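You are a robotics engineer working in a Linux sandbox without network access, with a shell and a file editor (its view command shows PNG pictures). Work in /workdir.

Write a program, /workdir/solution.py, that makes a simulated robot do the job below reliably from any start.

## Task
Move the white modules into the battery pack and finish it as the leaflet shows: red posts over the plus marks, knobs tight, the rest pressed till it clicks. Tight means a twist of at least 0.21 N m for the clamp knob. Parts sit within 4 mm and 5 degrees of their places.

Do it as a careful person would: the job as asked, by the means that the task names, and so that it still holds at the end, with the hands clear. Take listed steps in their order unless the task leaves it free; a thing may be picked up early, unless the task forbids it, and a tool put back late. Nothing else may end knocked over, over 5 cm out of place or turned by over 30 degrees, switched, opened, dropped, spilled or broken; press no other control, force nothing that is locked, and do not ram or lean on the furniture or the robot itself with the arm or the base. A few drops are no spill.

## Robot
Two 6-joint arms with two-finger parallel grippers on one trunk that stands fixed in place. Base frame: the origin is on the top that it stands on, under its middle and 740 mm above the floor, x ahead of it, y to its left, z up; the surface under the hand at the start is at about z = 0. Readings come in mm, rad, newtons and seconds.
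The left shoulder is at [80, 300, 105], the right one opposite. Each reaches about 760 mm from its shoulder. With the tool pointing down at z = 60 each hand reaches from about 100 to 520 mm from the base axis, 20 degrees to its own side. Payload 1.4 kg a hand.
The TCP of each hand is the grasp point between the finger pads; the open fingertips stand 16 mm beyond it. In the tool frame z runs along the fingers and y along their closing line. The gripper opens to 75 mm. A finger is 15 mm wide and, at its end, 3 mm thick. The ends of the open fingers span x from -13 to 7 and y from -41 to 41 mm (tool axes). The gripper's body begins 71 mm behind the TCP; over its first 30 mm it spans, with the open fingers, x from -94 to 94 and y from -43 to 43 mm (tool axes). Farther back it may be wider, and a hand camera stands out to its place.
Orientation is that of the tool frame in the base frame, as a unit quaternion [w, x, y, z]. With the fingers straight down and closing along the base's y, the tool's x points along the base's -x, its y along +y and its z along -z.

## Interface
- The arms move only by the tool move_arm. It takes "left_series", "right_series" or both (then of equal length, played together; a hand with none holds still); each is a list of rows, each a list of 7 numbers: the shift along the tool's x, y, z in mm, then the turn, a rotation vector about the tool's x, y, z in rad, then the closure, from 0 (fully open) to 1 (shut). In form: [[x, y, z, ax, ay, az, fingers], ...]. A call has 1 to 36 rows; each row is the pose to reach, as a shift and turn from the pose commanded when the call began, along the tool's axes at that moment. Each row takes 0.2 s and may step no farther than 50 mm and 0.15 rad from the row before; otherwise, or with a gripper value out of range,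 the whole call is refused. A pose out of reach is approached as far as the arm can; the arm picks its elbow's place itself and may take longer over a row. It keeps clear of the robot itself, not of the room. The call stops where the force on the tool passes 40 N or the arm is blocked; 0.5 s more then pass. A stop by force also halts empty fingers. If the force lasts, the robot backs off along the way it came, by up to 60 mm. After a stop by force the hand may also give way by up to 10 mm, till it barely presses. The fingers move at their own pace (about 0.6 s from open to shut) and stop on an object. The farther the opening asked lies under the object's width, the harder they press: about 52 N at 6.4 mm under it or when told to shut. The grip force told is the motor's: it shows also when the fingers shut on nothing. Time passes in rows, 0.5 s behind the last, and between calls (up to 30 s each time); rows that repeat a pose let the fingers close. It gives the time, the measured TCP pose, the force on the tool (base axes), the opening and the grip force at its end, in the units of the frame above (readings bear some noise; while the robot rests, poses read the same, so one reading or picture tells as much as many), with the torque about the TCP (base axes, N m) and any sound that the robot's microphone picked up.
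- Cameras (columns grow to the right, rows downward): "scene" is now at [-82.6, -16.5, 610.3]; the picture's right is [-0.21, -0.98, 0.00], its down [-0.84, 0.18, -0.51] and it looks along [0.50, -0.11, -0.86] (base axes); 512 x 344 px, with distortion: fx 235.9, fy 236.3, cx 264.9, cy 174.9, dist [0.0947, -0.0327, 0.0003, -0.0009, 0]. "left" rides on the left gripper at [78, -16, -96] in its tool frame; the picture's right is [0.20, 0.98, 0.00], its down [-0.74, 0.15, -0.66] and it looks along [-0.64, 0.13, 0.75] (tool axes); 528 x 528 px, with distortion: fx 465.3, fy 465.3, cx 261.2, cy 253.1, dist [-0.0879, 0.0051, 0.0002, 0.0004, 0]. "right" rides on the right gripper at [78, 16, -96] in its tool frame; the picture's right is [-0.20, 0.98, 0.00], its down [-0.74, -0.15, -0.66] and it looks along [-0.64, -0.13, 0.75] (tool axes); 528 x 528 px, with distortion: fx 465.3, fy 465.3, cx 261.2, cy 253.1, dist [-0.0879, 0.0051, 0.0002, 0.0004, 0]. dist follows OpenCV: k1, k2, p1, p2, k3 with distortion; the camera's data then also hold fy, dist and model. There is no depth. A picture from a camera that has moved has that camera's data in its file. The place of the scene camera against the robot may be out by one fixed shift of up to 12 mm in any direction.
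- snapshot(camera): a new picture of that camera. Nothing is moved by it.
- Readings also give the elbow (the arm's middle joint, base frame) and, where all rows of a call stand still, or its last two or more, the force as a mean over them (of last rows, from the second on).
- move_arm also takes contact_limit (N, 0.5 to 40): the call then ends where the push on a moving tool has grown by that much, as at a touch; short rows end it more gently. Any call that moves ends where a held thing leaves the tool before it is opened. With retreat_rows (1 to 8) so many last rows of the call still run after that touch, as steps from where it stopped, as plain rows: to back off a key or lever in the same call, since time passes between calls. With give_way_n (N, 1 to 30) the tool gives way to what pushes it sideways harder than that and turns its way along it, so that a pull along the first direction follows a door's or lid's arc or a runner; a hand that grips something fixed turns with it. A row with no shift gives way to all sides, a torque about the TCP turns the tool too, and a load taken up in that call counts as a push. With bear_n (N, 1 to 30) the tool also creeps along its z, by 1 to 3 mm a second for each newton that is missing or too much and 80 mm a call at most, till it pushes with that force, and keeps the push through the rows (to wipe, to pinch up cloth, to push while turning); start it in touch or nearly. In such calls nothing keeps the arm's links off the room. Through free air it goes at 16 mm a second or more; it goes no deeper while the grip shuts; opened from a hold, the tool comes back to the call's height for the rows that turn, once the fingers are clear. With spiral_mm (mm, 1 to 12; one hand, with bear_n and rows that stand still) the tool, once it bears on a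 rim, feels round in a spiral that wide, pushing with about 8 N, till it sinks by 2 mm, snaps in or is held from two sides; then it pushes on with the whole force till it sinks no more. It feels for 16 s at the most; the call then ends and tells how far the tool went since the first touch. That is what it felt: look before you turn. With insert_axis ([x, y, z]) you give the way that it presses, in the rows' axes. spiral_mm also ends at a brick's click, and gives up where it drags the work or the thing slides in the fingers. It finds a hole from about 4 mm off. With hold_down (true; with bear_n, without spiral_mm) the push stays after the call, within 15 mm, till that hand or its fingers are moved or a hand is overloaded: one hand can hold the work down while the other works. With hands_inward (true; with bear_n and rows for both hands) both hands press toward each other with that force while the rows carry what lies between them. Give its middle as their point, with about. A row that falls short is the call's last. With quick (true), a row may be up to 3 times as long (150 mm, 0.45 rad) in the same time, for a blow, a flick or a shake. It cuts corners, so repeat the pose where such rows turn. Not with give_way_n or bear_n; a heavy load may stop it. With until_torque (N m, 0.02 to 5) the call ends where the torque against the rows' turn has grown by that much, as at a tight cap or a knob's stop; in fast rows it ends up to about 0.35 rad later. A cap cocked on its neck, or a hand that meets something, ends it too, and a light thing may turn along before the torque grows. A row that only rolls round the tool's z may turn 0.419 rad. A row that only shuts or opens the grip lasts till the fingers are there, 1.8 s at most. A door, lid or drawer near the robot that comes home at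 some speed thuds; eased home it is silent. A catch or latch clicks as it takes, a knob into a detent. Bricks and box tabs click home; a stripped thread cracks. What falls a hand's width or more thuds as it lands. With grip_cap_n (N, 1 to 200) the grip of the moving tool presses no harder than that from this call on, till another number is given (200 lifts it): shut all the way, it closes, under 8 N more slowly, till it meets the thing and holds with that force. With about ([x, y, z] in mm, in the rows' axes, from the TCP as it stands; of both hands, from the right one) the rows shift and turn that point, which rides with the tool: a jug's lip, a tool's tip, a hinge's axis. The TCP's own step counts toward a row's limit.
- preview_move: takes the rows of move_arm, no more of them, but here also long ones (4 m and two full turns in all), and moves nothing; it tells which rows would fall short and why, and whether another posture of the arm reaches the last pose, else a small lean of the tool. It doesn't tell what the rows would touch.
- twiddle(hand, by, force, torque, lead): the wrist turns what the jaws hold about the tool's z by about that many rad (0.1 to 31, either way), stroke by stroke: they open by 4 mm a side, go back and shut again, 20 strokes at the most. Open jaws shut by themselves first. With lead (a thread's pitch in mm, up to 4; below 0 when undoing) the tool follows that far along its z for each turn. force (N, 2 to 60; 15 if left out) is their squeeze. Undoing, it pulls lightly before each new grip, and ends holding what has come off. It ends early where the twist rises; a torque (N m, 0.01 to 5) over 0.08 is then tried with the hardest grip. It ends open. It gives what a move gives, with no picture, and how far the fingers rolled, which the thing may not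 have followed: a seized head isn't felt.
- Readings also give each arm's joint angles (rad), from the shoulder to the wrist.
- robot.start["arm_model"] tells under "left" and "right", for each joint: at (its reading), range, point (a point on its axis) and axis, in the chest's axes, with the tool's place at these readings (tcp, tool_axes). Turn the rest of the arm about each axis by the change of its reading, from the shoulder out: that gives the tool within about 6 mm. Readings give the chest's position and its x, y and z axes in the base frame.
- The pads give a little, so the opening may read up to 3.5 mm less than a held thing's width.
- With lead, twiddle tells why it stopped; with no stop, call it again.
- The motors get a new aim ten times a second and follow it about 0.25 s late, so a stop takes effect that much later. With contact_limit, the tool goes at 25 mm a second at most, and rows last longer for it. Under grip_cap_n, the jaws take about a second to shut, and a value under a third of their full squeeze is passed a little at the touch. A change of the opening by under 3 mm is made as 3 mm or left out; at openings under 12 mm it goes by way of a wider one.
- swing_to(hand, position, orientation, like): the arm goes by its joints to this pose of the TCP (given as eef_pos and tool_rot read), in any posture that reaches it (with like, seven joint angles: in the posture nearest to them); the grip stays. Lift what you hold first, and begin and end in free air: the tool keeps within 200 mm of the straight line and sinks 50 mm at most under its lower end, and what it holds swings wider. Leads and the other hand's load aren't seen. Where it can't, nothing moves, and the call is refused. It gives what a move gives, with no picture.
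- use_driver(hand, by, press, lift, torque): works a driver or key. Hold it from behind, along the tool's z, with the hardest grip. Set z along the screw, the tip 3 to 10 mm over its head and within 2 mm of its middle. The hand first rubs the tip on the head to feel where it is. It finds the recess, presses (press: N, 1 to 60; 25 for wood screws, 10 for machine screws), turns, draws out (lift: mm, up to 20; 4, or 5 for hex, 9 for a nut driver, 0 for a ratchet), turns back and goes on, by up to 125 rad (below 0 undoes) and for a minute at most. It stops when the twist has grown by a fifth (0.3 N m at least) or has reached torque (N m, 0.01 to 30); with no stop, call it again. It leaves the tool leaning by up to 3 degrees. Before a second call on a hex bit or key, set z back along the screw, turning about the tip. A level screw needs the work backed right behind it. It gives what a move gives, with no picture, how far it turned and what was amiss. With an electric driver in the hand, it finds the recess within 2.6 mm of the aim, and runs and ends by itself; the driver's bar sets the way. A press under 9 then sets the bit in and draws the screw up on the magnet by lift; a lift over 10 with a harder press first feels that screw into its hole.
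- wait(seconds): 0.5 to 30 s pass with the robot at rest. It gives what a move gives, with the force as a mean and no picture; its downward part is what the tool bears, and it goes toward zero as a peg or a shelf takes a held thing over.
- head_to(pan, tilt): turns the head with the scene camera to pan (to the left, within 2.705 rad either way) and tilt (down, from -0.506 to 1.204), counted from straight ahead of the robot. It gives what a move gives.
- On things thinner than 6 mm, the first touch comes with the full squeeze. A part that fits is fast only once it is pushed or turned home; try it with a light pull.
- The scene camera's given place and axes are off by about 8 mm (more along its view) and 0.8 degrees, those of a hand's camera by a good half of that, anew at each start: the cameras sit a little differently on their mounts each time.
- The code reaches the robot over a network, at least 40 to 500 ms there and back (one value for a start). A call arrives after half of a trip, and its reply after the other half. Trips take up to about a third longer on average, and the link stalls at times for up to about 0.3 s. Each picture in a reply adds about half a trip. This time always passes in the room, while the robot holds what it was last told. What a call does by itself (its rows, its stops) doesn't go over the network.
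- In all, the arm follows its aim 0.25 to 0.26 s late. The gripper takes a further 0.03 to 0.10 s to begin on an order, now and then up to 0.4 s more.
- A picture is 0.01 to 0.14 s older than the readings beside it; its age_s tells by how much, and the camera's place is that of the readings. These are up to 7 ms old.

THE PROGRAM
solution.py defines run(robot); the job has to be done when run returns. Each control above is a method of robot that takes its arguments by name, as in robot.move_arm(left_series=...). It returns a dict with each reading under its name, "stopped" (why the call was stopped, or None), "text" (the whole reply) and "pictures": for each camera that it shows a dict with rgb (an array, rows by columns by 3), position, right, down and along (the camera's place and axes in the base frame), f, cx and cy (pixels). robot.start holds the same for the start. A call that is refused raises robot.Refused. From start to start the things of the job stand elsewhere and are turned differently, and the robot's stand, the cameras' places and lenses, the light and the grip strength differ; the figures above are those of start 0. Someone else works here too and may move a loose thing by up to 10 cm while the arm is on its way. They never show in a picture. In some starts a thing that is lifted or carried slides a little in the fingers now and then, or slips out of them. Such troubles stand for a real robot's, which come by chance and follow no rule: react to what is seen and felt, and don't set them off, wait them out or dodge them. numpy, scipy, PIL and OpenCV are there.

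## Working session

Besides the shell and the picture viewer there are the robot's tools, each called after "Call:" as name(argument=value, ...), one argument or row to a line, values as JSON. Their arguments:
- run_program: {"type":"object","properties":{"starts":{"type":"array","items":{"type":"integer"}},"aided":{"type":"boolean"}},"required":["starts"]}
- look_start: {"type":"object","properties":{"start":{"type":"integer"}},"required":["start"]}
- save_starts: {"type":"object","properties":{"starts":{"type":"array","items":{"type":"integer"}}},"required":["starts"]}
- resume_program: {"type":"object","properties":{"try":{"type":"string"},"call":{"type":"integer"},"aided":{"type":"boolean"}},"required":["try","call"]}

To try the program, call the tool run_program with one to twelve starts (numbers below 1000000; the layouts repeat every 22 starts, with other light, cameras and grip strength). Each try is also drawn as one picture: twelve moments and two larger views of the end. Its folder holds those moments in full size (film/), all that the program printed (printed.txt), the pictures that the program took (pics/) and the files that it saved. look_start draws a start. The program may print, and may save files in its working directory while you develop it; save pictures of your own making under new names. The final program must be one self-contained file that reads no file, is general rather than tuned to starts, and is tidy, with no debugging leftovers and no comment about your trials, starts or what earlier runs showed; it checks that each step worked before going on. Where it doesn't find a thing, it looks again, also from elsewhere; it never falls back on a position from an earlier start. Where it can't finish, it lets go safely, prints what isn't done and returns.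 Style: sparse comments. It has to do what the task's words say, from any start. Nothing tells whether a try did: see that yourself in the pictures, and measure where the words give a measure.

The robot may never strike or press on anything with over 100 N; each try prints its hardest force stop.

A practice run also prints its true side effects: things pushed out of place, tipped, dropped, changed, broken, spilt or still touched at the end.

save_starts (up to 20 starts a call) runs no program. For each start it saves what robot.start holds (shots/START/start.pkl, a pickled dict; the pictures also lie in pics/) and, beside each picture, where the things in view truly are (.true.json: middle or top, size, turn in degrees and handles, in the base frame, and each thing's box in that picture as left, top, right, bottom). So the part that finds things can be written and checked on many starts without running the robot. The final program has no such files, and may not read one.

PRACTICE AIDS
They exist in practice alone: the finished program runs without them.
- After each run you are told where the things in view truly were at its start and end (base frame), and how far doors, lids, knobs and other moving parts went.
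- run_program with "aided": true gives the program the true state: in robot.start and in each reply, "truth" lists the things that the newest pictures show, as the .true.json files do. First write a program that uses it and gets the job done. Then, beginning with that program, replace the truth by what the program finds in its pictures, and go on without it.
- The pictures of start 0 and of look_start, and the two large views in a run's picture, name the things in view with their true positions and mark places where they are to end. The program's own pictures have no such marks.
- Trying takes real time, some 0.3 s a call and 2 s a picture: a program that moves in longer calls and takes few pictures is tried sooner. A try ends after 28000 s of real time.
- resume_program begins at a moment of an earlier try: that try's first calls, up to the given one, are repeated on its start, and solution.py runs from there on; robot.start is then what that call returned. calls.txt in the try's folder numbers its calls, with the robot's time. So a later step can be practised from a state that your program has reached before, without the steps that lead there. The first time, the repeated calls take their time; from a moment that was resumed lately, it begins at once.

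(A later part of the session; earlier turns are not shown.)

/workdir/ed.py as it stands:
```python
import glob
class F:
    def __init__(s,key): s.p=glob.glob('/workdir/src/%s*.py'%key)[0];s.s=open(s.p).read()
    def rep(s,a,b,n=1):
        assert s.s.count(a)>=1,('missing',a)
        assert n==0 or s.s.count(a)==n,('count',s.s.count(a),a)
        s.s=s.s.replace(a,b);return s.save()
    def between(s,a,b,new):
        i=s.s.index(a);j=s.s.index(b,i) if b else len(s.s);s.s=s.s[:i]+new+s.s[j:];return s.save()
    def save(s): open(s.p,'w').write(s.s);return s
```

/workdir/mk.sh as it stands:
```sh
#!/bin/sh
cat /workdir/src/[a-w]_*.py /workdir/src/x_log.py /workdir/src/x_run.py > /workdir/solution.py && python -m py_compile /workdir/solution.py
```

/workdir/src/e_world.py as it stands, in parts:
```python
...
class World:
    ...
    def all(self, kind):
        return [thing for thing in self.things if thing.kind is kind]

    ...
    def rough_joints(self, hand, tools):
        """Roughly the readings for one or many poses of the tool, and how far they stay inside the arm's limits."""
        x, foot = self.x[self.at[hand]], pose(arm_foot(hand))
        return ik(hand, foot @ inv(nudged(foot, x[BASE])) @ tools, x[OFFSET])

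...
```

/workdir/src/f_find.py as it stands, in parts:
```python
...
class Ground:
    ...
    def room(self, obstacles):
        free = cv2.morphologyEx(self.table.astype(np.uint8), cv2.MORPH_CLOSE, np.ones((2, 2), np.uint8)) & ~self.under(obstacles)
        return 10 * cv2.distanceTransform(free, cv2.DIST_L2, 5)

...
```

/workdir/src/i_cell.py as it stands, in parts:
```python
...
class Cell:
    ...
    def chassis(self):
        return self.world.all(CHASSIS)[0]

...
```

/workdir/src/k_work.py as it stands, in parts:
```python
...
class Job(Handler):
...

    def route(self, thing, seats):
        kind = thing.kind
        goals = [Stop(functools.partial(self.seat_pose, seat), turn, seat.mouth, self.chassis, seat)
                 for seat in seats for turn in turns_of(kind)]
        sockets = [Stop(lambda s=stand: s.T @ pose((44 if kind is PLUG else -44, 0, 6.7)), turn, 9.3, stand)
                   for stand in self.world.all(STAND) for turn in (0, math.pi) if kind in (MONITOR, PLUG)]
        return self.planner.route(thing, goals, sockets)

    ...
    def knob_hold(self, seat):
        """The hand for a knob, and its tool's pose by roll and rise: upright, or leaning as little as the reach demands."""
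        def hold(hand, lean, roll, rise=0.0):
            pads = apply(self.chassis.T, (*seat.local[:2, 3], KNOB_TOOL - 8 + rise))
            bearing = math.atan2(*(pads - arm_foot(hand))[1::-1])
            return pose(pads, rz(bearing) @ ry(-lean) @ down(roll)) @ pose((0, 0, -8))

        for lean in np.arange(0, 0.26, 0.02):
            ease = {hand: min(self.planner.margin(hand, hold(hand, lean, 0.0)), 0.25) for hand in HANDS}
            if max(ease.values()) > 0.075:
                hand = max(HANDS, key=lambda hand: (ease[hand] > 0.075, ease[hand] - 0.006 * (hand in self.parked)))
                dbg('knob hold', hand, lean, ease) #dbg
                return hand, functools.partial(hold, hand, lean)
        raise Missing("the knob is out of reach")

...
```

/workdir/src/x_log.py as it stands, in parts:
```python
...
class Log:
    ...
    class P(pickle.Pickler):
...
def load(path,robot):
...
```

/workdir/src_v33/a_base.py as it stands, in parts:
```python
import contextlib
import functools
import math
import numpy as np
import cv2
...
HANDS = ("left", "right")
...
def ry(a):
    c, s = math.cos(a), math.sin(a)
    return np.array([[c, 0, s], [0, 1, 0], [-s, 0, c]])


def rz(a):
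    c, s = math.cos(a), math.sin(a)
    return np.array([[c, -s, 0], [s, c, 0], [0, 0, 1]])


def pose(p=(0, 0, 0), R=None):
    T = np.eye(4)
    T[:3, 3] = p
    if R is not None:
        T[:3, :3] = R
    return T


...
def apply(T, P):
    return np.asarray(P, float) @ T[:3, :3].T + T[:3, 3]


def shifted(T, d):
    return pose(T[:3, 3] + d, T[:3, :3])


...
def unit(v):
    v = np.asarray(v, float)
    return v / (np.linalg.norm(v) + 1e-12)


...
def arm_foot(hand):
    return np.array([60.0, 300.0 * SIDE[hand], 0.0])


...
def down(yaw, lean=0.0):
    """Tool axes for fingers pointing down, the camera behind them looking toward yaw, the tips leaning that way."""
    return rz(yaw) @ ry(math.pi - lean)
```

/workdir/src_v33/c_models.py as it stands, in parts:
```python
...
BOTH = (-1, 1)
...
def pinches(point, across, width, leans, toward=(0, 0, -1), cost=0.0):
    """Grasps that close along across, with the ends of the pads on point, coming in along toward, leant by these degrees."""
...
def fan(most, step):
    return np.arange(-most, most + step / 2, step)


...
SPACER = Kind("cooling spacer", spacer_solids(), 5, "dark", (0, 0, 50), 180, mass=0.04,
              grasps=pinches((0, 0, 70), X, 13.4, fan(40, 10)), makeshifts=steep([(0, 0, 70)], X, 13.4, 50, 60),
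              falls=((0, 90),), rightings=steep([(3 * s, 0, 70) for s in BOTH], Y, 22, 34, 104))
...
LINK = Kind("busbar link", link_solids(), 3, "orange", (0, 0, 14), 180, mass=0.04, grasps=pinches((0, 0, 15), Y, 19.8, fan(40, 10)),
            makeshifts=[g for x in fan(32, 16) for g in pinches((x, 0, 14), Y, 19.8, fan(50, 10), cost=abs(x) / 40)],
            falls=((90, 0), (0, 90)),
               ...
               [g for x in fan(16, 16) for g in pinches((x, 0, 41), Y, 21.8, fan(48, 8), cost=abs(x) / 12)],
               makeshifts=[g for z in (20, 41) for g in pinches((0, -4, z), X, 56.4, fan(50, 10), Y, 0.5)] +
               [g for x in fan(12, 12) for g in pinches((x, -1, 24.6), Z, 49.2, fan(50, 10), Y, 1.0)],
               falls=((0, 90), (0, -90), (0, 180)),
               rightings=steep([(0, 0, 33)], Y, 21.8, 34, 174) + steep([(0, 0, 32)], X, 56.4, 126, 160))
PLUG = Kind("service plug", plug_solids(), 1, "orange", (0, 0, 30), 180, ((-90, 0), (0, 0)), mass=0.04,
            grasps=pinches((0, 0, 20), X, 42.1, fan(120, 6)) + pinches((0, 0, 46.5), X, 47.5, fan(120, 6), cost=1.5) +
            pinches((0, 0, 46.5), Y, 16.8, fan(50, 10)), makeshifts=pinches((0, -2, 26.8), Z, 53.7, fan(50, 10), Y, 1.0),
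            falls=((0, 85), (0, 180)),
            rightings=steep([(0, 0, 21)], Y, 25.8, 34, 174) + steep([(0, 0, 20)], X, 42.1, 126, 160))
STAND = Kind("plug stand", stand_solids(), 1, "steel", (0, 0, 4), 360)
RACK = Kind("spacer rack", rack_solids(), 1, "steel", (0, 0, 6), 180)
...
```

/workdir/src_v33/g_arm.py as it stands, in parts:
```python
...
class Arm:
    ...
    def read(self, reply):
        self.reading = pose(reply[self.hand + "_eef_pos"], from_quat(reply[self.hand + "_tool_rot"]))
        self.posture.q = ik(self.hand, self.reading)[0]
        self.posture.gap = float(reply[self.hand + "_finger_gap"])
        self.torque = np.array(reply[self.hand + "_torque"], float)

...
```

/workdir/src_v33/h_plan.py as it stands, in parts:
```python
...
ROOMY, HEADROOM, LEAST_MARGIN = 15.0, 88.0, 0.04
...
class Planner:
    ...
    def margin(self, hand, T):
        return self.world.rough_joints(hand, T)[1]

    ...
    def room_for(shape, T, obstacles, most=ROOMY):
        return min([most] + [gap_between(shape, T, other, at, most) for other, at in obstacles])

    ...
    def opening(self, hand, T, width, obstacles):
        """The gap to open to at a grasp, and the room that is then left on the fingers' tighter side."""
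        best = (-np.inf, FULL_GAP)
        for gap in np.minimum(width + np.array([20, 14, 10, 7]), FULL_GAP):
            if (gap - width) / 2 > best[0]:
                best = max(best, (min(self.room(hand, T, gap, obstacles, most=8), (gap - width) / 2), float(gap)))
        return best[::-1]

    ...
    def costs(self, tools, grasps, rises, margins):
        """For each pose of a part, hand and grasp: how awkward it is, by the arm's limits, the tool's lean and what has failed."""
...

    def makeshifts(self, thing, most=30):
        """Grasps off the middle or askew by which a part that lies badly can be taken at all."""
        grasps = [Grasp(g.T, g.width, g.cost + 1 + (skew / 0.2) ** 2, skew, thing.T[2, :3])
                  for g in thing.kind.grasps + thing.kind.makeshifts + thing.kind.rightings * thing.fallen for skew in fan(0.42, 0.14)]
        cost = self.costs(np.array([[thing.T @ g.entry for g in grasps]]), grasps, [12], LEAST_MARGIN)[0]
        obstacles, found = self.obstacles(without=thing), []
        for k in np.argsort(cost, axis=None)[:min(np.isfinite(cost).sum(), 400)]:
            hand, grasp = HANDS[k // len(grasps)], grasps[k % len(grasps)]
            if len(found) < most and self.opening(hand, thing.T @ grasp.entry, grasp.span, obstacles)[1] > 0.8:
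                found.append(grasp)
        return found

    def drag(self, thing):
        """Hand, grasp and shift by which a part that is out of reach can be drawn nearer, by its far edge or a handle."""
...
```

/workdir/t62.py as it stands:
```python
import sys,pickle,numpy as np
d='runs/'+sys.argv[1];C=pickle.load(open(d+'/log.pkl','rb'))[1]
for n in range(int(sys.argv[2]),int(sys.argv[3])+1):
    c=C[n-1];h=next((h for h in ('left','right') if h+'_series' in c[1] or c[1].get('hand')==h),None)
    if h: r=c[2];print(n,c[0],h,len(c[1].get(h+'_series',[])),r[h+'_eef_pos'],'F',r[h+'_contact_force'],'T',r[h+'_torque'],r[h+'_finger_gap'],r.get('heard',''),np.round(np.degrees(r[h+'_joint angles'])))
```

```bash
cd /workdir && export OMP_NUM_THREADS=1 OPENBLAS_NUM_THREADS=1 && cat > e2.py <<'E'
from ed import F
F('c').rep("""               makeshifts=[g for z in (20, 41) for g in pinches((0, -4, z), X, 56.4, fan(50, 10), Y, 0.5)] +
               [g for x in fan(12, 12) for g in pinches((x, -1, 24.6), Z, 49.2, fan(50, 10), Y, 1.0)],
""","""               makeshifts=[g for s in BOTH for z in (20, 41) for g in pinches((0, -4 * s, z), X, 56.4, fan(60, 10), s * Y, 0.5)] +
               [g for s in BOTH for x in fan(12, 12) for g in pinches((x, -s, 24.6), Z, 49.2, fan(60, 10), s * Y, 1.0)],
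""")
F('c').rep("""            pinches((0, 0, 46.5), Y, 16.8, fan(50, 10)), makeshifts=pinches((0, -2, 26.8), Z, 53.7, fan(50, 10), Y, 1.0),
""","""            pinches((0, 0, 46.5), Y, 16.8, fan(50, 10)),
            makeshifts=[g for s in BOTH for g in pinches((0, -2 * s, 26.8), Z, 53.7, fan(60, 10), s * Y, 1.0) +
                        pinches((0, -3 * s, 19), X, 42.1, fan(70, 7), s * Y, 0.5)],
""")
F('c').rep("pinches((x, 0, 14), Y, 19.8, fan(50, 10), cost=abs(x) / 40)],","pinches((x, 0, 14), Y, 19.8, fan(60, 10), cost=abs(x) / 40)],")
F('h').rep("""        cost = self.costs(np.array([[thing.T @ g.entry for g in grasps]]), grasps, [12], LEAST_MARGIN)[0]
        obstacles, found = self.obstacles(without=thing), []
        for k in np.argsort(cost, axis=None)[:min(np.isfinite(cost).sum(), 400)]:
            hand, grasp = HANDS[k // len(grasps)], grasps[k % len(grasps)]
            if len(found) < most and self.opening(hand, thing.T @ grasp.entry, grasp.span, obstacles)[1] > 0.8:
                found.append(grasp)
        return found
""","""        return [grasp for _, grasp in itertools.islice(self.possible(thing, grasps), most)]
""")
F('h').rep("""    def makeshifts(self, thing, most=30):
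""","""    def possible(self, thing, grasps):
        \"\"\"Yields hand and grasp wherever there is reach and room to take a part as it lies, the handiest first.\"\"\"
        tools = np.array([thing.T @ g.entry for g in grasps]).reshape(1, -1, 4, 4)
        cost, obstacles = self.costs(tools, grasps, [12], LEAST_MARGIN)[0], self.obstacles(without=thing)
        for k in np.argsort(cost, axis=None)[:min(np.isfinite(cost).sum(), 400)]:
            hand, grasp = HANDS[k // len(grasps)], grasps[k % len(grasps)]
            if self.opening(hand, thing.T @ grasp.entry, grasp.span, obstacles)[1] > 0.8:
                yield hand, grasp

    def makeshifts(self, thing, most=30):
""")
F('h').between("        cost = self.costs(np.array([[thing.T @ g.entry for g in grasps]]), grasps, [12], LEAST_MARGIN)[0]\n        for k in","    def route(self",'''        spare = min(10, self.room_for(thing.shape, thing.T, obstacles))
        for hand, grasp in self.possible(thing, grasps):
            T, inward = thing.T @ grasp.entry, unit((arm_foot(hand) - thing.T[:3, 3]) * (1, 1, 0))
            shifts = [np.zeros(3)]
            for turn in (0, 0.4, -0.4, 0.8, -0.8):
                for shift in np.arange(10, 121, 10)[:, None] * (rz(turn) @ inward):
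                    if (self.room_for(thing.shape, shifted(thing.T, shift), obstacles) < spare
                            or self.margin(hand, shifted(T, shift)) < LEAST_MARGIN
                            or self.room(hand, shifted(T, shift), grasp.span + 7, obstacles) < 0.8):
                        break
                    shifts.append(shift)
            shift = max(shifts, key=inward.dot)
            if shift @ inward > 25:
                return hand, grasp, shift
        return None

''')
F('a').rep("import functools\n","import functools\nimport itertools\n")
E
python e2.py && ./mk.sh && (python t68.py PLUG LINK KNOB > o1.txt & python t68.py MONITOR MODULE RED_CAP > o2.txt; wait; cat o1.txt o2.txt); cat > t69.py <<'E'
import sys;B=sys.argv[1:];sys.argv=['x']
exec(open('rp.py').read())
job=load('runs/035_start59/ck_885.pkl',None);W=job.world;P=job.planner;t=W.all(PLUG)[0]
r=job.route(t,job.steps[-1]);print(r[0],r[1],r[3].pose(),(t.T@r[2].entry)[:3,2])
job=load('runs/035_start57/ck_483.pkl',None);W=job.world;P=job.planner
for lean in np.arange(0,0.14,0.02):
    pads=apply(job.chassis.T,(160,0,104));bearing=math.atan2(*(pads - arm_foot('left'))[1::-1])
    print(lean,W.rough_joints('left',pose(pads, rz(bearing) @ ry(-lean) @ down(0)) @ pose((0, 0, -8))))
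SPACER.makeshifts;print(P.drag(W.all(SPACER)[0]),list(P.possible(W.all(SPACER)[0],[])))
E
python t69.py
```

```text
service plug [ 0. -1.  0.]
   520 ####################################
   560 ####################################
   590 ####################################
   620 ####################################
   650 ....###########.......###########...
service plug [ 0.   -0.99 -0.17]
   520 ####################################
   560 ####################################
   590 ####################################
   620 ddd#############ddddd#############dd
   650 ....###########.......###########...
busbar link [0. 0. 1.]
   520 ##################
   560 ##################
   590 #########.########
   620 #######.....######
   650 #####.........####
clamp knob [0. 0. 1.]
   520 ##################
   560 ##################
   590 ##################
   620 ##################
   650 ##################
cell monitor [ 0. -1.  0.]
   520 ####################################
   560 ####################################
   590 ####################################
   620 ####################################
   650 ......#######.......................
cell monitor [0. 1. 0.]
   520 ####################################
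   560 ####################################
   590 ####################################
   620 ####################################
   650 ........................#######.....
module [0. 0. 1.]
   520 ##################
   560 ##################
   590 ##################
   620 ddd#############dd
   650 ddd#############dd
red cap [0. 0. 1.]
   520 ##################
   560 ##################
   590 ##################
   620 ##################
   650 ##################
20.481378618214606 left [[ -0.87   0.     0.5  146.58]
 [ -0.5   -0.    -0.87  23.25]
 [  0.    -1.     0.    12.9 ]
 [  0.     0.     0.     1.  ]] [ 0.43  0.48 -0.77]
0.0 (array([-0.82,  0.92,  0.54,  1.7 ,  0.01, -0.04]), np.float64(-0.16506368318052256))
0.02 (array([-0.82,  0.88,  0.63,  1.64,  0.01, -0.04]), np.float64(-0.10687358072858966))
0.04 (array([-0.82,  0.83,  0.7 ,  1.59,  0.01, -0.04]), np.float64(-0.056254613696153255))
0.06 (array([-0.82,  0.8 ,  0.77,  1.55,  0.01, -0.04]), np.float64(-0.010092260296818312))
0.08 (array([-0.82,  0.76,  0.82,  1.5 ,  0.01, -0.04]), np.float64(0.03307040948784712))
0.1 (array([-0.82,  0.73,  0.88,  1.46,  0.01, -0.04]), np.float64(0.07405389812985574))
0.12 (array([-0.82,  0.7 ,  0.92,  1.42,  0.01, -0.04]), np.float64(0.1133742089428793))
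0.14 (array([-0.82,  0.67,  0.97,  1.38,  0.01, -0.04]), np.float64(0.15138083283176207))
None []
```

```bash
cd /workdir && export OMP_NUM_THREADS=1 OPENBLAS_NUM_THREADS=1 && sed -i 's/np.arange(0, 0.26, 0.02)/np.arange(0, 0.26, 0.01)/; s/> 0.075/> 0.068/g' src/k_work.py && ./mk.sh; sed -n '/^7[12][0-9] /,$p' runs/035_start68/dbg.txt | grep -v -E "KEYS|votes" | cut -c1-150; python t62.py 035_start68 724 733
```

```text
715 at grasp [-0.6 -0.6 -0.8 | -0.1 -0.2 -0.1] gap 55.3 56.4
717 ---
717 put cell monitor None lean 49 [210.  70.   0.]
724 helper 0.69 [-0.2 -0.2 0.1 | -0.2 -0.1 -0.0]
725 over [-0.6 -2.1 4.4 | -0.0 -0.1 -0.1] down [-2.9 0.3 0.9 | 0.2 0.6 -0.1] []
731 TROUBLE the left arm is held up
732 ---
732 costs [0.0]
732 pick cell monitor left lean 0 gap 42 [211.4  72.2   0. ] 
739 at grasp [-0.1 -0.6 -0.5 | 0.1 -0.2 0.1] gap 21.1 21.8
741 ---
741 put cell monitor [-75. -94.  12.] lean 1 [258.3 357.4  11.6]
748 over [0.1 -0.5 11.9 | -0.1 -0.0 -0.1] down [-0.4 0.4 2.8 | 0.1 0.1 0.2] []
749 press 8 [258.9 357.   64.5] []
750 press 12 [258.6 357.2  64.5] []
751 press 16 [258.1 357.3  63. ] ['snap']
755 ---
755 costs [8.8]
755 pick service plug left lean 4 gap 52 [148.8 492.8  13. ] 
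764 at grasp [-0.6 0.3 -0.3 | 0.1 -0.2 0.1] gap 41.1 42.1
766 ---
766 put service plug None lean 0 [323.3  13.4  12.9]
771 over [0.2 -4.5 0.6 | 0.1 -0.1 -0.1] down [0.6 2.1 0.7 | 0.0 -0.0 -0.2] []
774 ---
774 costs [5.6]
774 pick service plug left lean 36 gap 68 [322.4  13.6  12.9] 
783 at grasp [-0.3 0.1 -1.1 | -0.2 -0.2 0.2] gap 47.1 47.5
785 ---
785 put service plug [ 75. -94.  12.] lean 55 [262.5 207.5  11.7]
792 helper 0.65 [-0.0 -1.3 0.1 | -0.6 0.0 0.2]
796 over [0.1 0.9 13.2 | 0.1 -0.1 0.1] down [-0.9 1.5 6.4 | 0.5 0.0 0.1] []
798 press 8 [253.5 207.3  71. ] []
800 press 12 [253.9 207.6  72.3] []
802 press 16 [253.1 207.5  71.6] []
804 press 20 [252.6 207.4  71.9] []
806 press 24 [252.9 207.8  70.7] []
808 press 28 [252.8 207.1  71.1] []
812 helper 0.67 [-0.1 -0.8 0.2 | -0.4 0.0 0.2]
814 over [0.6 0.5 11.9 | -0.0 -0.2 0.1] down [-0.7 1.1 4.5 | 0.5 0.5 -0.1] []
816 press 8 [253.5 207.4  69.2] []
818 press 12 [253.7 207.5  69.9] []
820 press 16 [253.5 207.1  70. ] []
822 press 20 [253.6 207.3  69.8] []
824 press 24 [253.3 207.1  69.7] []
826 press 28 [253.1 207.3  69.8] []
832 sees True 0.63 [0.3 -0.5 5.8 | -0.3 -1.1 -1.1]
832 sits [0.6 0.3 5.8 | 1.1 -0.4 -1.1]
832 ---
837 press 8 [252.6 208.2  86.1] []
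838 press 12 [249.  209.5  84.3] []
839 press 16 [248.1 209.9  83.8] []
840 press 20 [246.1 210.9  81.5] []
841 press 24 [245.6 211.7  80.1] []
842 press 28 [245.4 212.1  79.7] []
843 press 32 [245.  212.3  79.4] []
844 proud [np.float64(2.5458283776964095)]
848 sees True 0.49 [-5.3 -0.1 -3.5 | -3.2 0.9 -0.2]
852 press 8 [249.6 210.6  83.9] []
853 press 12 [249.1 210.7  83.4] []
854 press 16 [248.3 211.4  82.8] []
855 press 20 [246.8 212.7  79.7] []
856 press 24 [246.  212.5  79.2] []
857 press 28 [245.7 212.8  78.9] []
858 press 32 [245.6 212.8  78.7] []
859 proud [np.float64(2.5458283776964095), np.float64(2.2378692014857933)]
861 TROUBLE the service plug does not sit in its place
863 ---
863 costs [0.0]
863 pick service plug left lean 4 gap 37 [257.1 207.   13.8] 
865 sees True 0.57 [3.3 -1.5 -2.1 | 0.2 -6.7 -0.2]
870 at grasp [-0.6 -1.1 0.6 | -0.1 0.0 0.0] gap 15.1 16.8
872 ---
872 put service plug [ 75. -94.  12.] lean 0 [261.8 207.7  11.7]
878 helper 0.65 [-4.2 0.6 4.8 | 0.4 -0.3 -0.6]
881 over [-0.6 0.2 12.0 | -0.0 0.2 0.1] down [-0.6 1.3 4.7 | 0.2 0.2 -0.0] []
882 press 8 [262.2 205.   68.4] []
883 press 12 [261.8 204.9  67.9] []
884 press 16 [261.4 205.   63.2] ['snap']
725 move_arm left 5 [212.1, 74.3, 40.1] F [-1.4, 1.6, 7.5] T [0.14, 0.06, 0.05] 55.3  [ 91.   6.   0. 142.  33. 139. -91.]
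726 move_arm right 34 [132.9, -623.4, 371.4] F [0.7, -0.3, -0.7] T [-0.01, 0.02, 0.0] 33.7  [-78.  -3.   0.  58.  75.  89.  -0.]
727 move_arm left 4 [212.8, 73.2, 40.8] F [-1.0, -1.4, 0.4] T [0.0, 0.05, -0.01] 55.3  [ 90.   6.   0. 142.  33. 139. -92.]
728 move_arm left 1 [212.6, 73.1, 40.9] F [0.3, 0.2, 0.1] T [0.02, 0.0, 0.0] 75.0  [ 90.   6.   0. 142.  33. 139. -92.]
729 move_arm left 11 [202.7, 81.3, 72.0] F [4.4, -0.4, -4.4] T [-0.04, -0.09, -0.03] 75.0  [ 93.   3.   0. 137.  48. 139. -85.]
730 swing_to left 0 [203.5, 81.1, 72.0] F [-0.2, -0.9, -0.3] T [0.0, -0.02, -0.01] 75.0  [ 93.   3.   0. 137.  48. 139. -85.]
731 move_arm left 4 [203.7, 81.2, 72.0] F [0.2, 0.3, 0.0] T [-0.02, 0.0, -0.04] 75.0  [ 93.   3.   0. 137.  48. 139. -85.]
732 move_arm left 14 [205.8, 81.9, 144.0] F [-0.6, -1.2, 0.8] T [0.01, 0.0, 0.0] 75.0  [ 92.  -5.   0. 126.  67. 139. -85.]
733 move_arm left 27 [219.9, 78.7, 101.3] F [0.5, -0.1, -0.2] T [-0.04, 0.0, 0.01] 42.0  [ 59.  11.   0.  99.  73.  90. -32.]
```

```bash
cd /workdir && ls && cat cfg.json && cat mk.sh && wc -l src/*.py && ./mk.sh && python -c "import ast;ast.parse(open('solution.py').read())" && ls runs 2>/dev/null | tail -5
```

```text
__pycache__
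bound.pkl
bound2.pkl
cfg.json
colours.pkl
crop.py
dev.py
devw.py
e1.py
e2.py
ed.py
exp1.py
exp2.py
exp3.py
fitgeo.py
fits
fitshow.py
kin.pkl
kin0.py
mk.sh
mkfits.py
mont.py
mounts.pkl
o1.txt
o2.txt
parts0.py
pics
plot.py
pv.py
rp.py
runs
s0.txt
s1.txt
session.pkl
shots
show.py
sim.py
solution.py
src
src_v29
src_v33
start0
t1.py
t10.py
t11.py
t12.py
t13.py
t14.py
t15.py
t16.py
t17.py
t18.py
t2.py
t20.py
t21.py
t22.py
t23.py
t24.py
t25.py
t26.py
t27.py
t28.py
t29.py
t3.py
t30.py
t31.py
t32.py
t33.py
t34.py
t35.py
t36.py
t37.py
t38.py
t39.py
t4.py
t40.py
t41.py
t42.py
t43.py
t44.py
t45.py
t46.py
t47.py
t48.py
t49.py
t5.py
t50.py
t51.py
t52.py
t53.py
t54.py
t6.py
t60.py
t61.py
t62.py
t63.py
t64.py
t65.py
t66.py
t67.py
t68.py
t69.py
t7.py
t8.py
t9.py
v
x_explore_old.py
{}
#!/bin/sh
cat /workdir/src/[a-w]_*.py /workdir/src/x_log.py /workdir/src/x_run.py > /workdir/solution.py && python -m py_compile /workdir/solution.py
   220 src/a_base.py
   169 src/b_shapes.py
   238 src/c_models.py
   192 src/d_view.py
   289 src/e_world.py
   336 src/f_find.py
   205 src/g_arm.py
   343 src/h_plan.py
   131 src/i_cell.py
   227 src/j_job.py
   317 src/k_work.py
    54 src/x_log.py
    20 src/x_run.py
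  2741 total
035_start59
035_start62
035_start68
035_start80
x027_start39
```

```bash
cd /workdir && cat src/a_base.py src/g_arm.py
```

```text
import contextlib
import functools
import itertools
import math
import numpy as np
import cv2
from scipy.spatial import ConvexHull
from scipy.spatial.transform import Rotation

HANDS = ("left", "right")
SIDE = {"left": 1.0, "right": -1.0}
DEG = math.pi / 180


def rot(v):
    return cv2.Rodrigues(np.asarray(v, float).reshape(3, 1))[0]


def rotvec(R):
    return Rotation.from_matrix(R).as_rotvec()


def rx(a):
    c, s = math.cos(a), math.sin(a)
    return np.array([[1, 0, 0], [0, c, -s], [0, s, c]])


def ry(a):
    c, s = math.cos(a), math.sin(a)
    return np.array([[c, 0, s], [0, 1, 0], [-s, 0, c]])


def rz(a):
    c, s = math.cos(a), math.sin(a)
    return np.array([[c, -s, 0], [s, c, 0], [0, 0, 1]])


def pose(p=(0, 0, 0), R=None):
    T = np.eye(4)
    T[:3, 3] = p
    if R is not None:
        T[:3, :3] = R
    return T


def flat(x, y, yaw, z=0.0):
    return pose((x, y, z), rz(yaw))


def inv(T):
    return pose(-T[:3, :3].T @ T[:3, 3], T[:3, :3].T)


def apply(T, P):
    return np.asarray(P, float) @ T[:3, :3].T + T[:3, 3]


def shifted(T, d):
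    return pose(T[:3, 3] + d, T[:3, :3])


def yaw_of(T):
    return math.atan2(T[1, 0] - T[0, 1], T[0, 0] + T[1, 1])


def wrap(a, period=2 * math.pi):
    return (a + period / 2) % period - period / 2


def unit(v):
    v = np.asarray(v, float)
    return v / (np.linalg.norm(v) + 1e-12)


def angle_between(A, B):
    return math.acos(min(1.0, max(-1.0, (np.trace(A[:3, :3].T @ B[:3, :3]) - 1) / 2)))


def blend(A, B, s):
    return pose(A[:3, 3] + s * (B[:3, 3] - A[:3, 3]), A[:3, :3] @ rot(s * rotvec(A[:3, :3].T @ B[:3, :3])))


def cross_matrix(v):
    return np.array([[0, -v[2], v[1]], [v[2], 0, -v[0]], [-v[1], v[0], 0]])


def nudged(T, d):
    """T shifted by d[:3] and turned about its own origin by d[3:], both in the outer frame's axes."""
    return pose(T[:3, 3] + d[:3], rot(d[3:]) @ T[:3, :3])


def difference(A, B):
    return np.concatenate([A[:3, 3] - B[:3, 3], rotvec(A[:3, :3] @ B[:3, :3].T)])


def lever(r):
    """Carries a shift and turn over to a point r farther on."""
    M = np.eye(6)
    M[:3, 3:] = -cross_matrix(r)
    return M


def both_turned(R):
    return np.kron(np.eye(2), R[:3, :3])


def spread(shift, turn):
    return np.concatenate([np.broadcast_to(shift, 3), np.broadcast_to(turn, 3) * DEG])


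def from_quat(q):
    return Rotation.from_quat([q[1], q[2], q[3], q[0]]).as_matrix()


def to_quat(R):
    x, y, z, w = Rotation.from_matrix(R).as_quat()
    return [float(w), float(x), float(y), float(z)]


# Arm kinematics. Joints: pan, shoulder, elbow, wrist pitch, wrist yaw, roll; signs as for the right arm.

UPPER, FORE, FORE_BEND, WRIST = 264.0, math.hypot(245, 60), math.atan2(60, 245), 74.0
TOOL = np.array([44.0, 0.0, 166.3])
JOINTS = ((2, (0, 0, 105)), (1, (20, 0, 0)), (1, (0, 0, UPPER)), (1, (-60, 0, 245)), (0, (0, 0, WRIST)), (2, (0, 0, 0)))
Q_LOW = np.array([-2.58, -1.535, 0.035, -1.535, -1.535, -2.059])
Q_HIGH = np.array([2.58, 2.059, 3.054, 1.535, 1.535, 2.059])
LEAST_ELBOW = 0.435
LINK_MASSES = ((1, (0, 0, 132), 1.47), (2, (-54, 0, 121), 0.98), (3, (-40, 0, 55), 0.47), (4, (0, 0, 35), 0.4),
               (5, (5, 0, 85), 0.65))


def arm_foot(hand):
    return np.array([60.0, 300.0 * SIDE[hand], 0.0])


def joints_of(hand, read):
    s = -SIDE[hand]
    return np.array([s * read[0], read[1], read[3], read[4], s * (read[5] - math.pi / 2), s * read[6]])


def joints_as_read(hand, q):
    s = -SIDE[hand]
    return [float(v) for v in (s * q[0], q[1], 0, q[2], q[3], s * q[4] + math.pi / 2, s * q[5])]


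def chain(hand, q):
    """The frames of the six joints and of the tool, for one posture or many."""
    frames, T, c, s = [], pose(arm_foot(hand)), np.cos(q), np.sin(q)
    for k, (axis, origin) in enumerate(JOINTS):
        i, j = (axis + 1) % 3, (axis + 2) % 3
        step = np.zeros(c.shape[:-1] + (4, 4)) + pose(origin)
        step[..., i, i] = step[..., j, j] = c[..., k]
        step[..., j, i], step[..., i, j] = s[..., k], -s[..., k]
        T = T @ step
        frames.append(T)
    return frames + [T @ pose(TOOL)]


def fk(hand, q):
    return chain(hand, q)[-1]


def jacobian(frames):
    axes = np.array([F[:3, axis] for F, (axis, _) in zip(frames, JOINTS)])
    return np.hstack([np.cross(axes, frames[-1][:3, 3] - np.array([F[:3, 3] for F in frames[:6]])), axes]).T


def torque_of(frames, point, force):
    """The joint torques (N m) of a force on the tool."""
    return jacobian(frames).T @ np.concatenate([force, np.cross(point - frames[-1][:3, 3], force)]) / 1000


def own_weight(frames):
    J, torque = jacobian(frames), np.zeros(6)
    for k, centre, mass in LINK_MASSES:
        r, f = apply(frames[k], centre) - frames[-1][:3, 3], -9.81e-3 * mass
        torque[:k + 1] += f * (J[2] + r[1] * J[3] - r[0] * J[4])[:k + 1]
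    return torque


def ik(hand, T, offset=0.0):
    """Joint angles, less an offset, for tool poses, and how far (rad) they stay inside the arm's limits."""
    R = T[..., :3, :3]
    x, y, z = np.moveaxis(T[..., :3, 3] - R @ TOOL - arm_foot(hand), -1, 0)
    pan = np.arctan2(y, x)
    c, s = np.cos(pan)[..., None], np.sin(pan)[..., None]
    ahead, aside = c * R[..., 0, :] + s * R[..., 1, :], c * R[..., 1, :] - s * R[..., 0, :]
    pitch = np.arctan2(ahead[..., 2], R[..., 2, 2]) % (2 * math.pi)
    r, h = np.hypot(x, y) - 20 - WRIST * np.sin(pitch), z - 105 - WRIST * np.cos(pitch)
    span = (r * r + h * h - UPPER ** 2 - FORE ** 2) / (2 * UPPER * FORE)
    bend = np.arccos(np.clip(span, -1, 1))
    shoulder = np.arctan2(r, h) - np.arctan2(FORE * np.sin(bend), UPPER + FORE * np.cos(bend))
    elbow = bend + FORE_BEND
    q = np.stack([pan, shoulder, elbow, pitch - shoulder - elbow, -np.arcsin(np.clip(aside[..., 2], -1, 1)),
                  np.arctan2(aside[..., 0], aside[..., 1])], -1) - offset
    stretch = 0.5 * (bend - 0.3) - np.maximum(span - 1, 0)
    return q, np.minimum(np.minimum(q - Q_LOW, Q_HIGH - q).min(-1), stretch)


def within_limits(q, spare=0.0):
    return np.clip(q, np.where(np.arange(6) == 2, LEAST_ELBOW, Q_LOW) + spare, Q_HIGH - spare)


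def reach(hand, T):
    """Joint angles for a tool pose; where it is out of reach, the tool leans so that its fingers still get there."""
    q, weights = ik(hand, T)[0], np.repeat([1.0, 50.0], 3)
    for _ in range(0 if np.array_equal(q, within_limits(q, 0.02)) else 8):
        free, q = np.ones(6, bool), within_limits(q, 0.02)
        frames = chain(hand, q)
        for _ in range(3):
            J = weights[:, None] * jacobian(frames) * free
            step = np.linalg.solve(J.T @ J + 100 * np.eye(6), J.T @ (weights * difference(T, frames[-1])))
            free &= np.abs(within_limits(q + 1e-3 * step, 0.02) - q) > 5e-4 * np.abs(step)
        q = q + np.clip(step, -0.15, 0.15)
    return within_limits(q, 0.02)


def down(yaw, lean=0.0):
    """Tool axes for fingers pointing down, the camera behind them looking toward yaw, the tips leaning that way."""
    return rz(yaw) @ ry(math.pi - lean)


# Driving an arm: its joints are soft and stick, so each is led by what it is expected to trail.

STIFFNESS = np.array([80.0, 80.0, 80.0, 10.0, 10.0, 10.0])
LEAD = np.array([0.0, 0.0, 0.0, 0.6, 0.6, 0.5])
AIM_NOISE = spread(0.55, 0.115)
FULL_GAP = 75.0


class Trouble(Exception):
    pass


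class NoWay(Trouble):
    pass


class Slip(Trouble):
    pass


class Missing(Trouble):
    pass


class Lag:
    """Learns how far each joint rests short of its command, by its load and the way it moved last."""

    def __init__(self):
        self.x = np.zeros((6, 6))
        self.x[:, 2] = np.array([0.45, 0.9, 1.1, 1.35, 1.05, 0.75]) * DEG
        self.x[1:3, 3] = 0.02 * DEG
        sd = np.column_stack([np.full(6, 0.25), 3 / STIFFNESS, [0.15, 0.35, 0.35, 0.35, 0.3, 0.25], 3 / STIFFNESS,
                              np.full(6, 0.1), np.full(6, 0.08)]) * DEG
        self.local = sd[:, 4:]
        self.P = np.array([np.diag(row ** 2) for row in sd])
        self.at = np.zeros(6)

    @staticmethod
    def terms(weight, way):
        return np.column_stack([np.ones(6), weight, way, way * np.abs(weight), np.ones(6), way])

    def expected(self, weight, way):
        return np.sum(self.x * self.terms(weight, way), axis=1)

    def learn(self, q, weight, way, lag, noise):
        keep, self.at = math.exp(-np.abs(q - self.at).max() / 0.6 - 0.02), q
        fade = np.array([1, 1, 1, 1, keep, keep])
        self.x *= fade
        self.P *= np.outer(fade, fade)
        self.P[:, [4, 5], [4, 5]] += self.local ** 2 * (1 - keep ** 2)
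        for j in np.flatnonzero(way):
            h = self.terms(weight, way)[j]
            gain, miss = self.P[j] @ h, lag[j] - h @ self.x[j]
            variance = h @ gain + noise[j]
            variance *= max(1.0, abs(miss) / (2 * math.sqrt(variance)))
            self.x[j] += gain * miss / variance
            self.P[j] -= np.outer(gain, gain) / variance


def eased(count):
    t = np.arange(1, count + 1) / count
    return t * t * (3 - 2 * t)


def ways_along(path):
    """The way in which each joint is to be led in each row of a path, and how far it goes after its last turn."""
    way, extreme, turn, ways = np.zeros(6), path[0], path[0], []
    for q in list(path[2:]) + [path[-1]]:
        moved = q - extreme
        turning = (np.abs(moved) > 0.06 * DEG) & (np.sign(moved) != way)
        way, turn = np.where(turning, np.sign(moved), way), np.where(turning, extreme, turn)
        extreme = np.where(moved * way > 0, q, extreme)
        ways.append(way)
    return np.array(ways), np.where(turn == path[0], np.inf, np.abs(extreme - turn))


class Arm:
    def __init__(self, robot, world, hand):
        self.robot, self.world, self.hand = robot, world, hand
        self.posture, self.lag = world.arms[hand], Lag()
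        self.closure, self.push, self.push_at = 0.0, 0.0, np.zeros(3)
        self.sounds, self.other, self.adrift = [], None, False
        self.read(robot.start)
        self.command = self.reading

    def read(self, reply):
        self.reading = pose(reply[self.hand + "_eef_pos"], from_quat(reply[self.hand + "_tool_rot"]))
        self.posture.q = ik(self.hand, self.reading)[0]
        self.posture.gap = float(reply[self.hand + "_finger_gap"])
        self.torque = np.array(reply[self.hand + "_torque"], float)

    def call(self, name, **arguments):
        reply = getattr(self.robot, name)(**arguments)
        self.read(reply)
        self.other.read(reply)
        if reply.get("heard"):
            self.sounds.append(str(reply["heard"]))
        for arm in (self, self.other) if reply.get("stopped") else ():
            arm.command, arm.adrift = arm.reading, True
        return reply

    def heard(self, *words):
        return any(word in sound for sound in self.sounds for word in words)

    @property
    def tool(self):
        return self.world.tool(self.hand)

    def anchor(self):
        """Makes the commanded pose a known one; a stop of either arm leaves it unknown."""
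        self.push, self.posture.push = 0.0, np.zeros(6)
        T = fk(self.hand, self.led(self.posture.q, np.zeros(6), 0.0)[0])
        self.adrift = True
        with contextlib.suppress(self.robot.Refused):
            if not self.call("swing_to", hand=self.hand, position=T[:3, 3].tolist(), orientation=to_quat(T[:3, :3]),
                             like=joints_as_read(self.hand, self.posture.q))["stopped"]:
                self.command, self.adrift = T, False

    def led(self, q, way, push):
        """The command under which the joints rest at q, pushing down with that force."""
        frames = chain(self.hand, q)
        own, weight = own_weight(frames), self.posture.weight(frames)
        exerted = torque_of(frames, apply(frames[-1], self.push_at), np.array([0, 0, -push]))
        return q + self.lag.expected(weight, way) + (exerted + own - weight) / STIFFNESS, weight, exerted

    def send(self, commands, **limits):
        """Gives True where one of the limits has ended the move."""
        poses = [self.command]
        for target in commands:
            T = fk(self.hand, within_limits(target, 0.005))
            parts = int(max(np.linalg.norm(T[:3, 3] - poses[-1][:3, 3]) / 46, angle_between(T, poses[-1]) / 0.135)) + 1
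            poses += [blend(poses[-1], T, k / parts) for k in range(1, parts + 1)]
        for first in range(1, len(poses), 36):
            steps = [inv(self.command) @ T for T in poses[first:first + 36]]
            rows = [[*D[:3, 3].tolist(), *rotvec(D[:3, :3]).tolist(), self.closure] for D in steps]
            reply = self.call("move_arm", **{self.hand + "_series": rows}, **limits)
            if reply["stopped"] or any("out of reach" in key for key in reply):
                self.command = self.reading
                self.anchor()
            else:
                self.command = poses[first:first + 36][-1]
            if reply["stopped"] and limits:
                return True
            if reply["stopped"]:
                raise (Slip if "left the tool" in reply["stopped"] else Trouble)(reply["stopped"].split(";")[0])
        return False

    def follow(self, path, push=0.0, touching=False, **limits):
        """Takes the joints through a path of readings, while the downward push goes over to that force."""
        if self.adrift and not self.push:
            self.anchor()
        count = max(len(path), math.ceil(abs(push - self.push) / 4))
        path = np.array([self.posture.q] + list(path) + [path[-1]] * (count - len(path) + 2))
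        pushes = self.push + (push - self.push) * np.minimum(np.arange(1, len(path)) / count, 1)
        ways, run = ways_along(path)
        commands = [self.led(q, way, force)[0] + LEAD * step
                    for q, way, force, step in zip(path[1:], ways, pushes, np.diff(path, axis=0))]
        resting, weight, exerted = self.led(path[-1], np.zeros(6), push)
        touching = touching or push or self.push
        self.push, self.posture.push = push, exerted
        if self.send(commands + ([] if push else [resting]), **limits):
            return True
        self.posture.way = np.where(ways[-1] != 0, ways[-1], self.posture.way)
        if not touching:
            if np.linalg.norm(fk(self.hand, path[-1])[:3, 3] - self.reading[:3, 3]) > 22:
                self.relax()
                raise Trouble(f"the {self.hand} arm is held up")
            LAGS.append((self.hand, self.posture.held and (self.posture.held.kind.name, apply(self.posture.held.T, self.posture.held.shape.middle)), path[-1], self.posture.q, ways[-1], run, self.led(path[-1], ways[-1], 0)[0], len(path))) #dbg
            inverse = np.linalg.pinv(jacobian(chain(self.hand, path[-1])))
            lag = self.lag.expected(weight, ways[-1]) + path[-1] - self.posture.q
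            self.lag.learn(path[-1], weight, ways[-1] * (run > 0.5 * DEG), lag, inverse ** 2 @ AIM_NOISE ** 2 + (0.05 * DEG) ** 2)
        return False

    def joints_for(self, T):
        return self.world.joints_for(self.hand, T, self.posture.way)

    def line(self, A, B, step=20.0):
        count = math.ceil(1.5 * max(np.linalg.norm(B[:3, 3] - A[:3, 3]) / step, angle_between(A, B) / 0.08))
        return [self.joints_for(blend(A, B, s)) for s in eased(max(count, 3))]

    def move(self, T, step=20.0, **how):
        return self.follow(self.line(self.tool, T, step), **how)

    def miss(self, T, points):
        """How far points that ride with the tool are from their places at pose T; height counts for less."""
        return float(np.linalg.norm((apply(self.tool, points) - apply(T, points)) * (1, 1, 0.5), axis=1).max())

    def settle(self, T, points, within, tries=5):
        for attempt in range(tries):
            if self.miss(T, points) < within * (1 + 0.15 * attempt):
                break
            self.move(T, 10)
        return self.miss(T, points)

    def relax(self):
        self.follow([self.posture.q], touching=True)

    def holds(self, width):
        return self.closure == 1 and -5 < self.posture.gap - width < 4.5

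    def grip(self, gap):
        self.closure = float(np.clip(1 - gap / FULL_GAP, 0, 1))
        self.call("move_arm", **{self.hand + "_series": [[0.0] * 6 + [self.closure]]})
```

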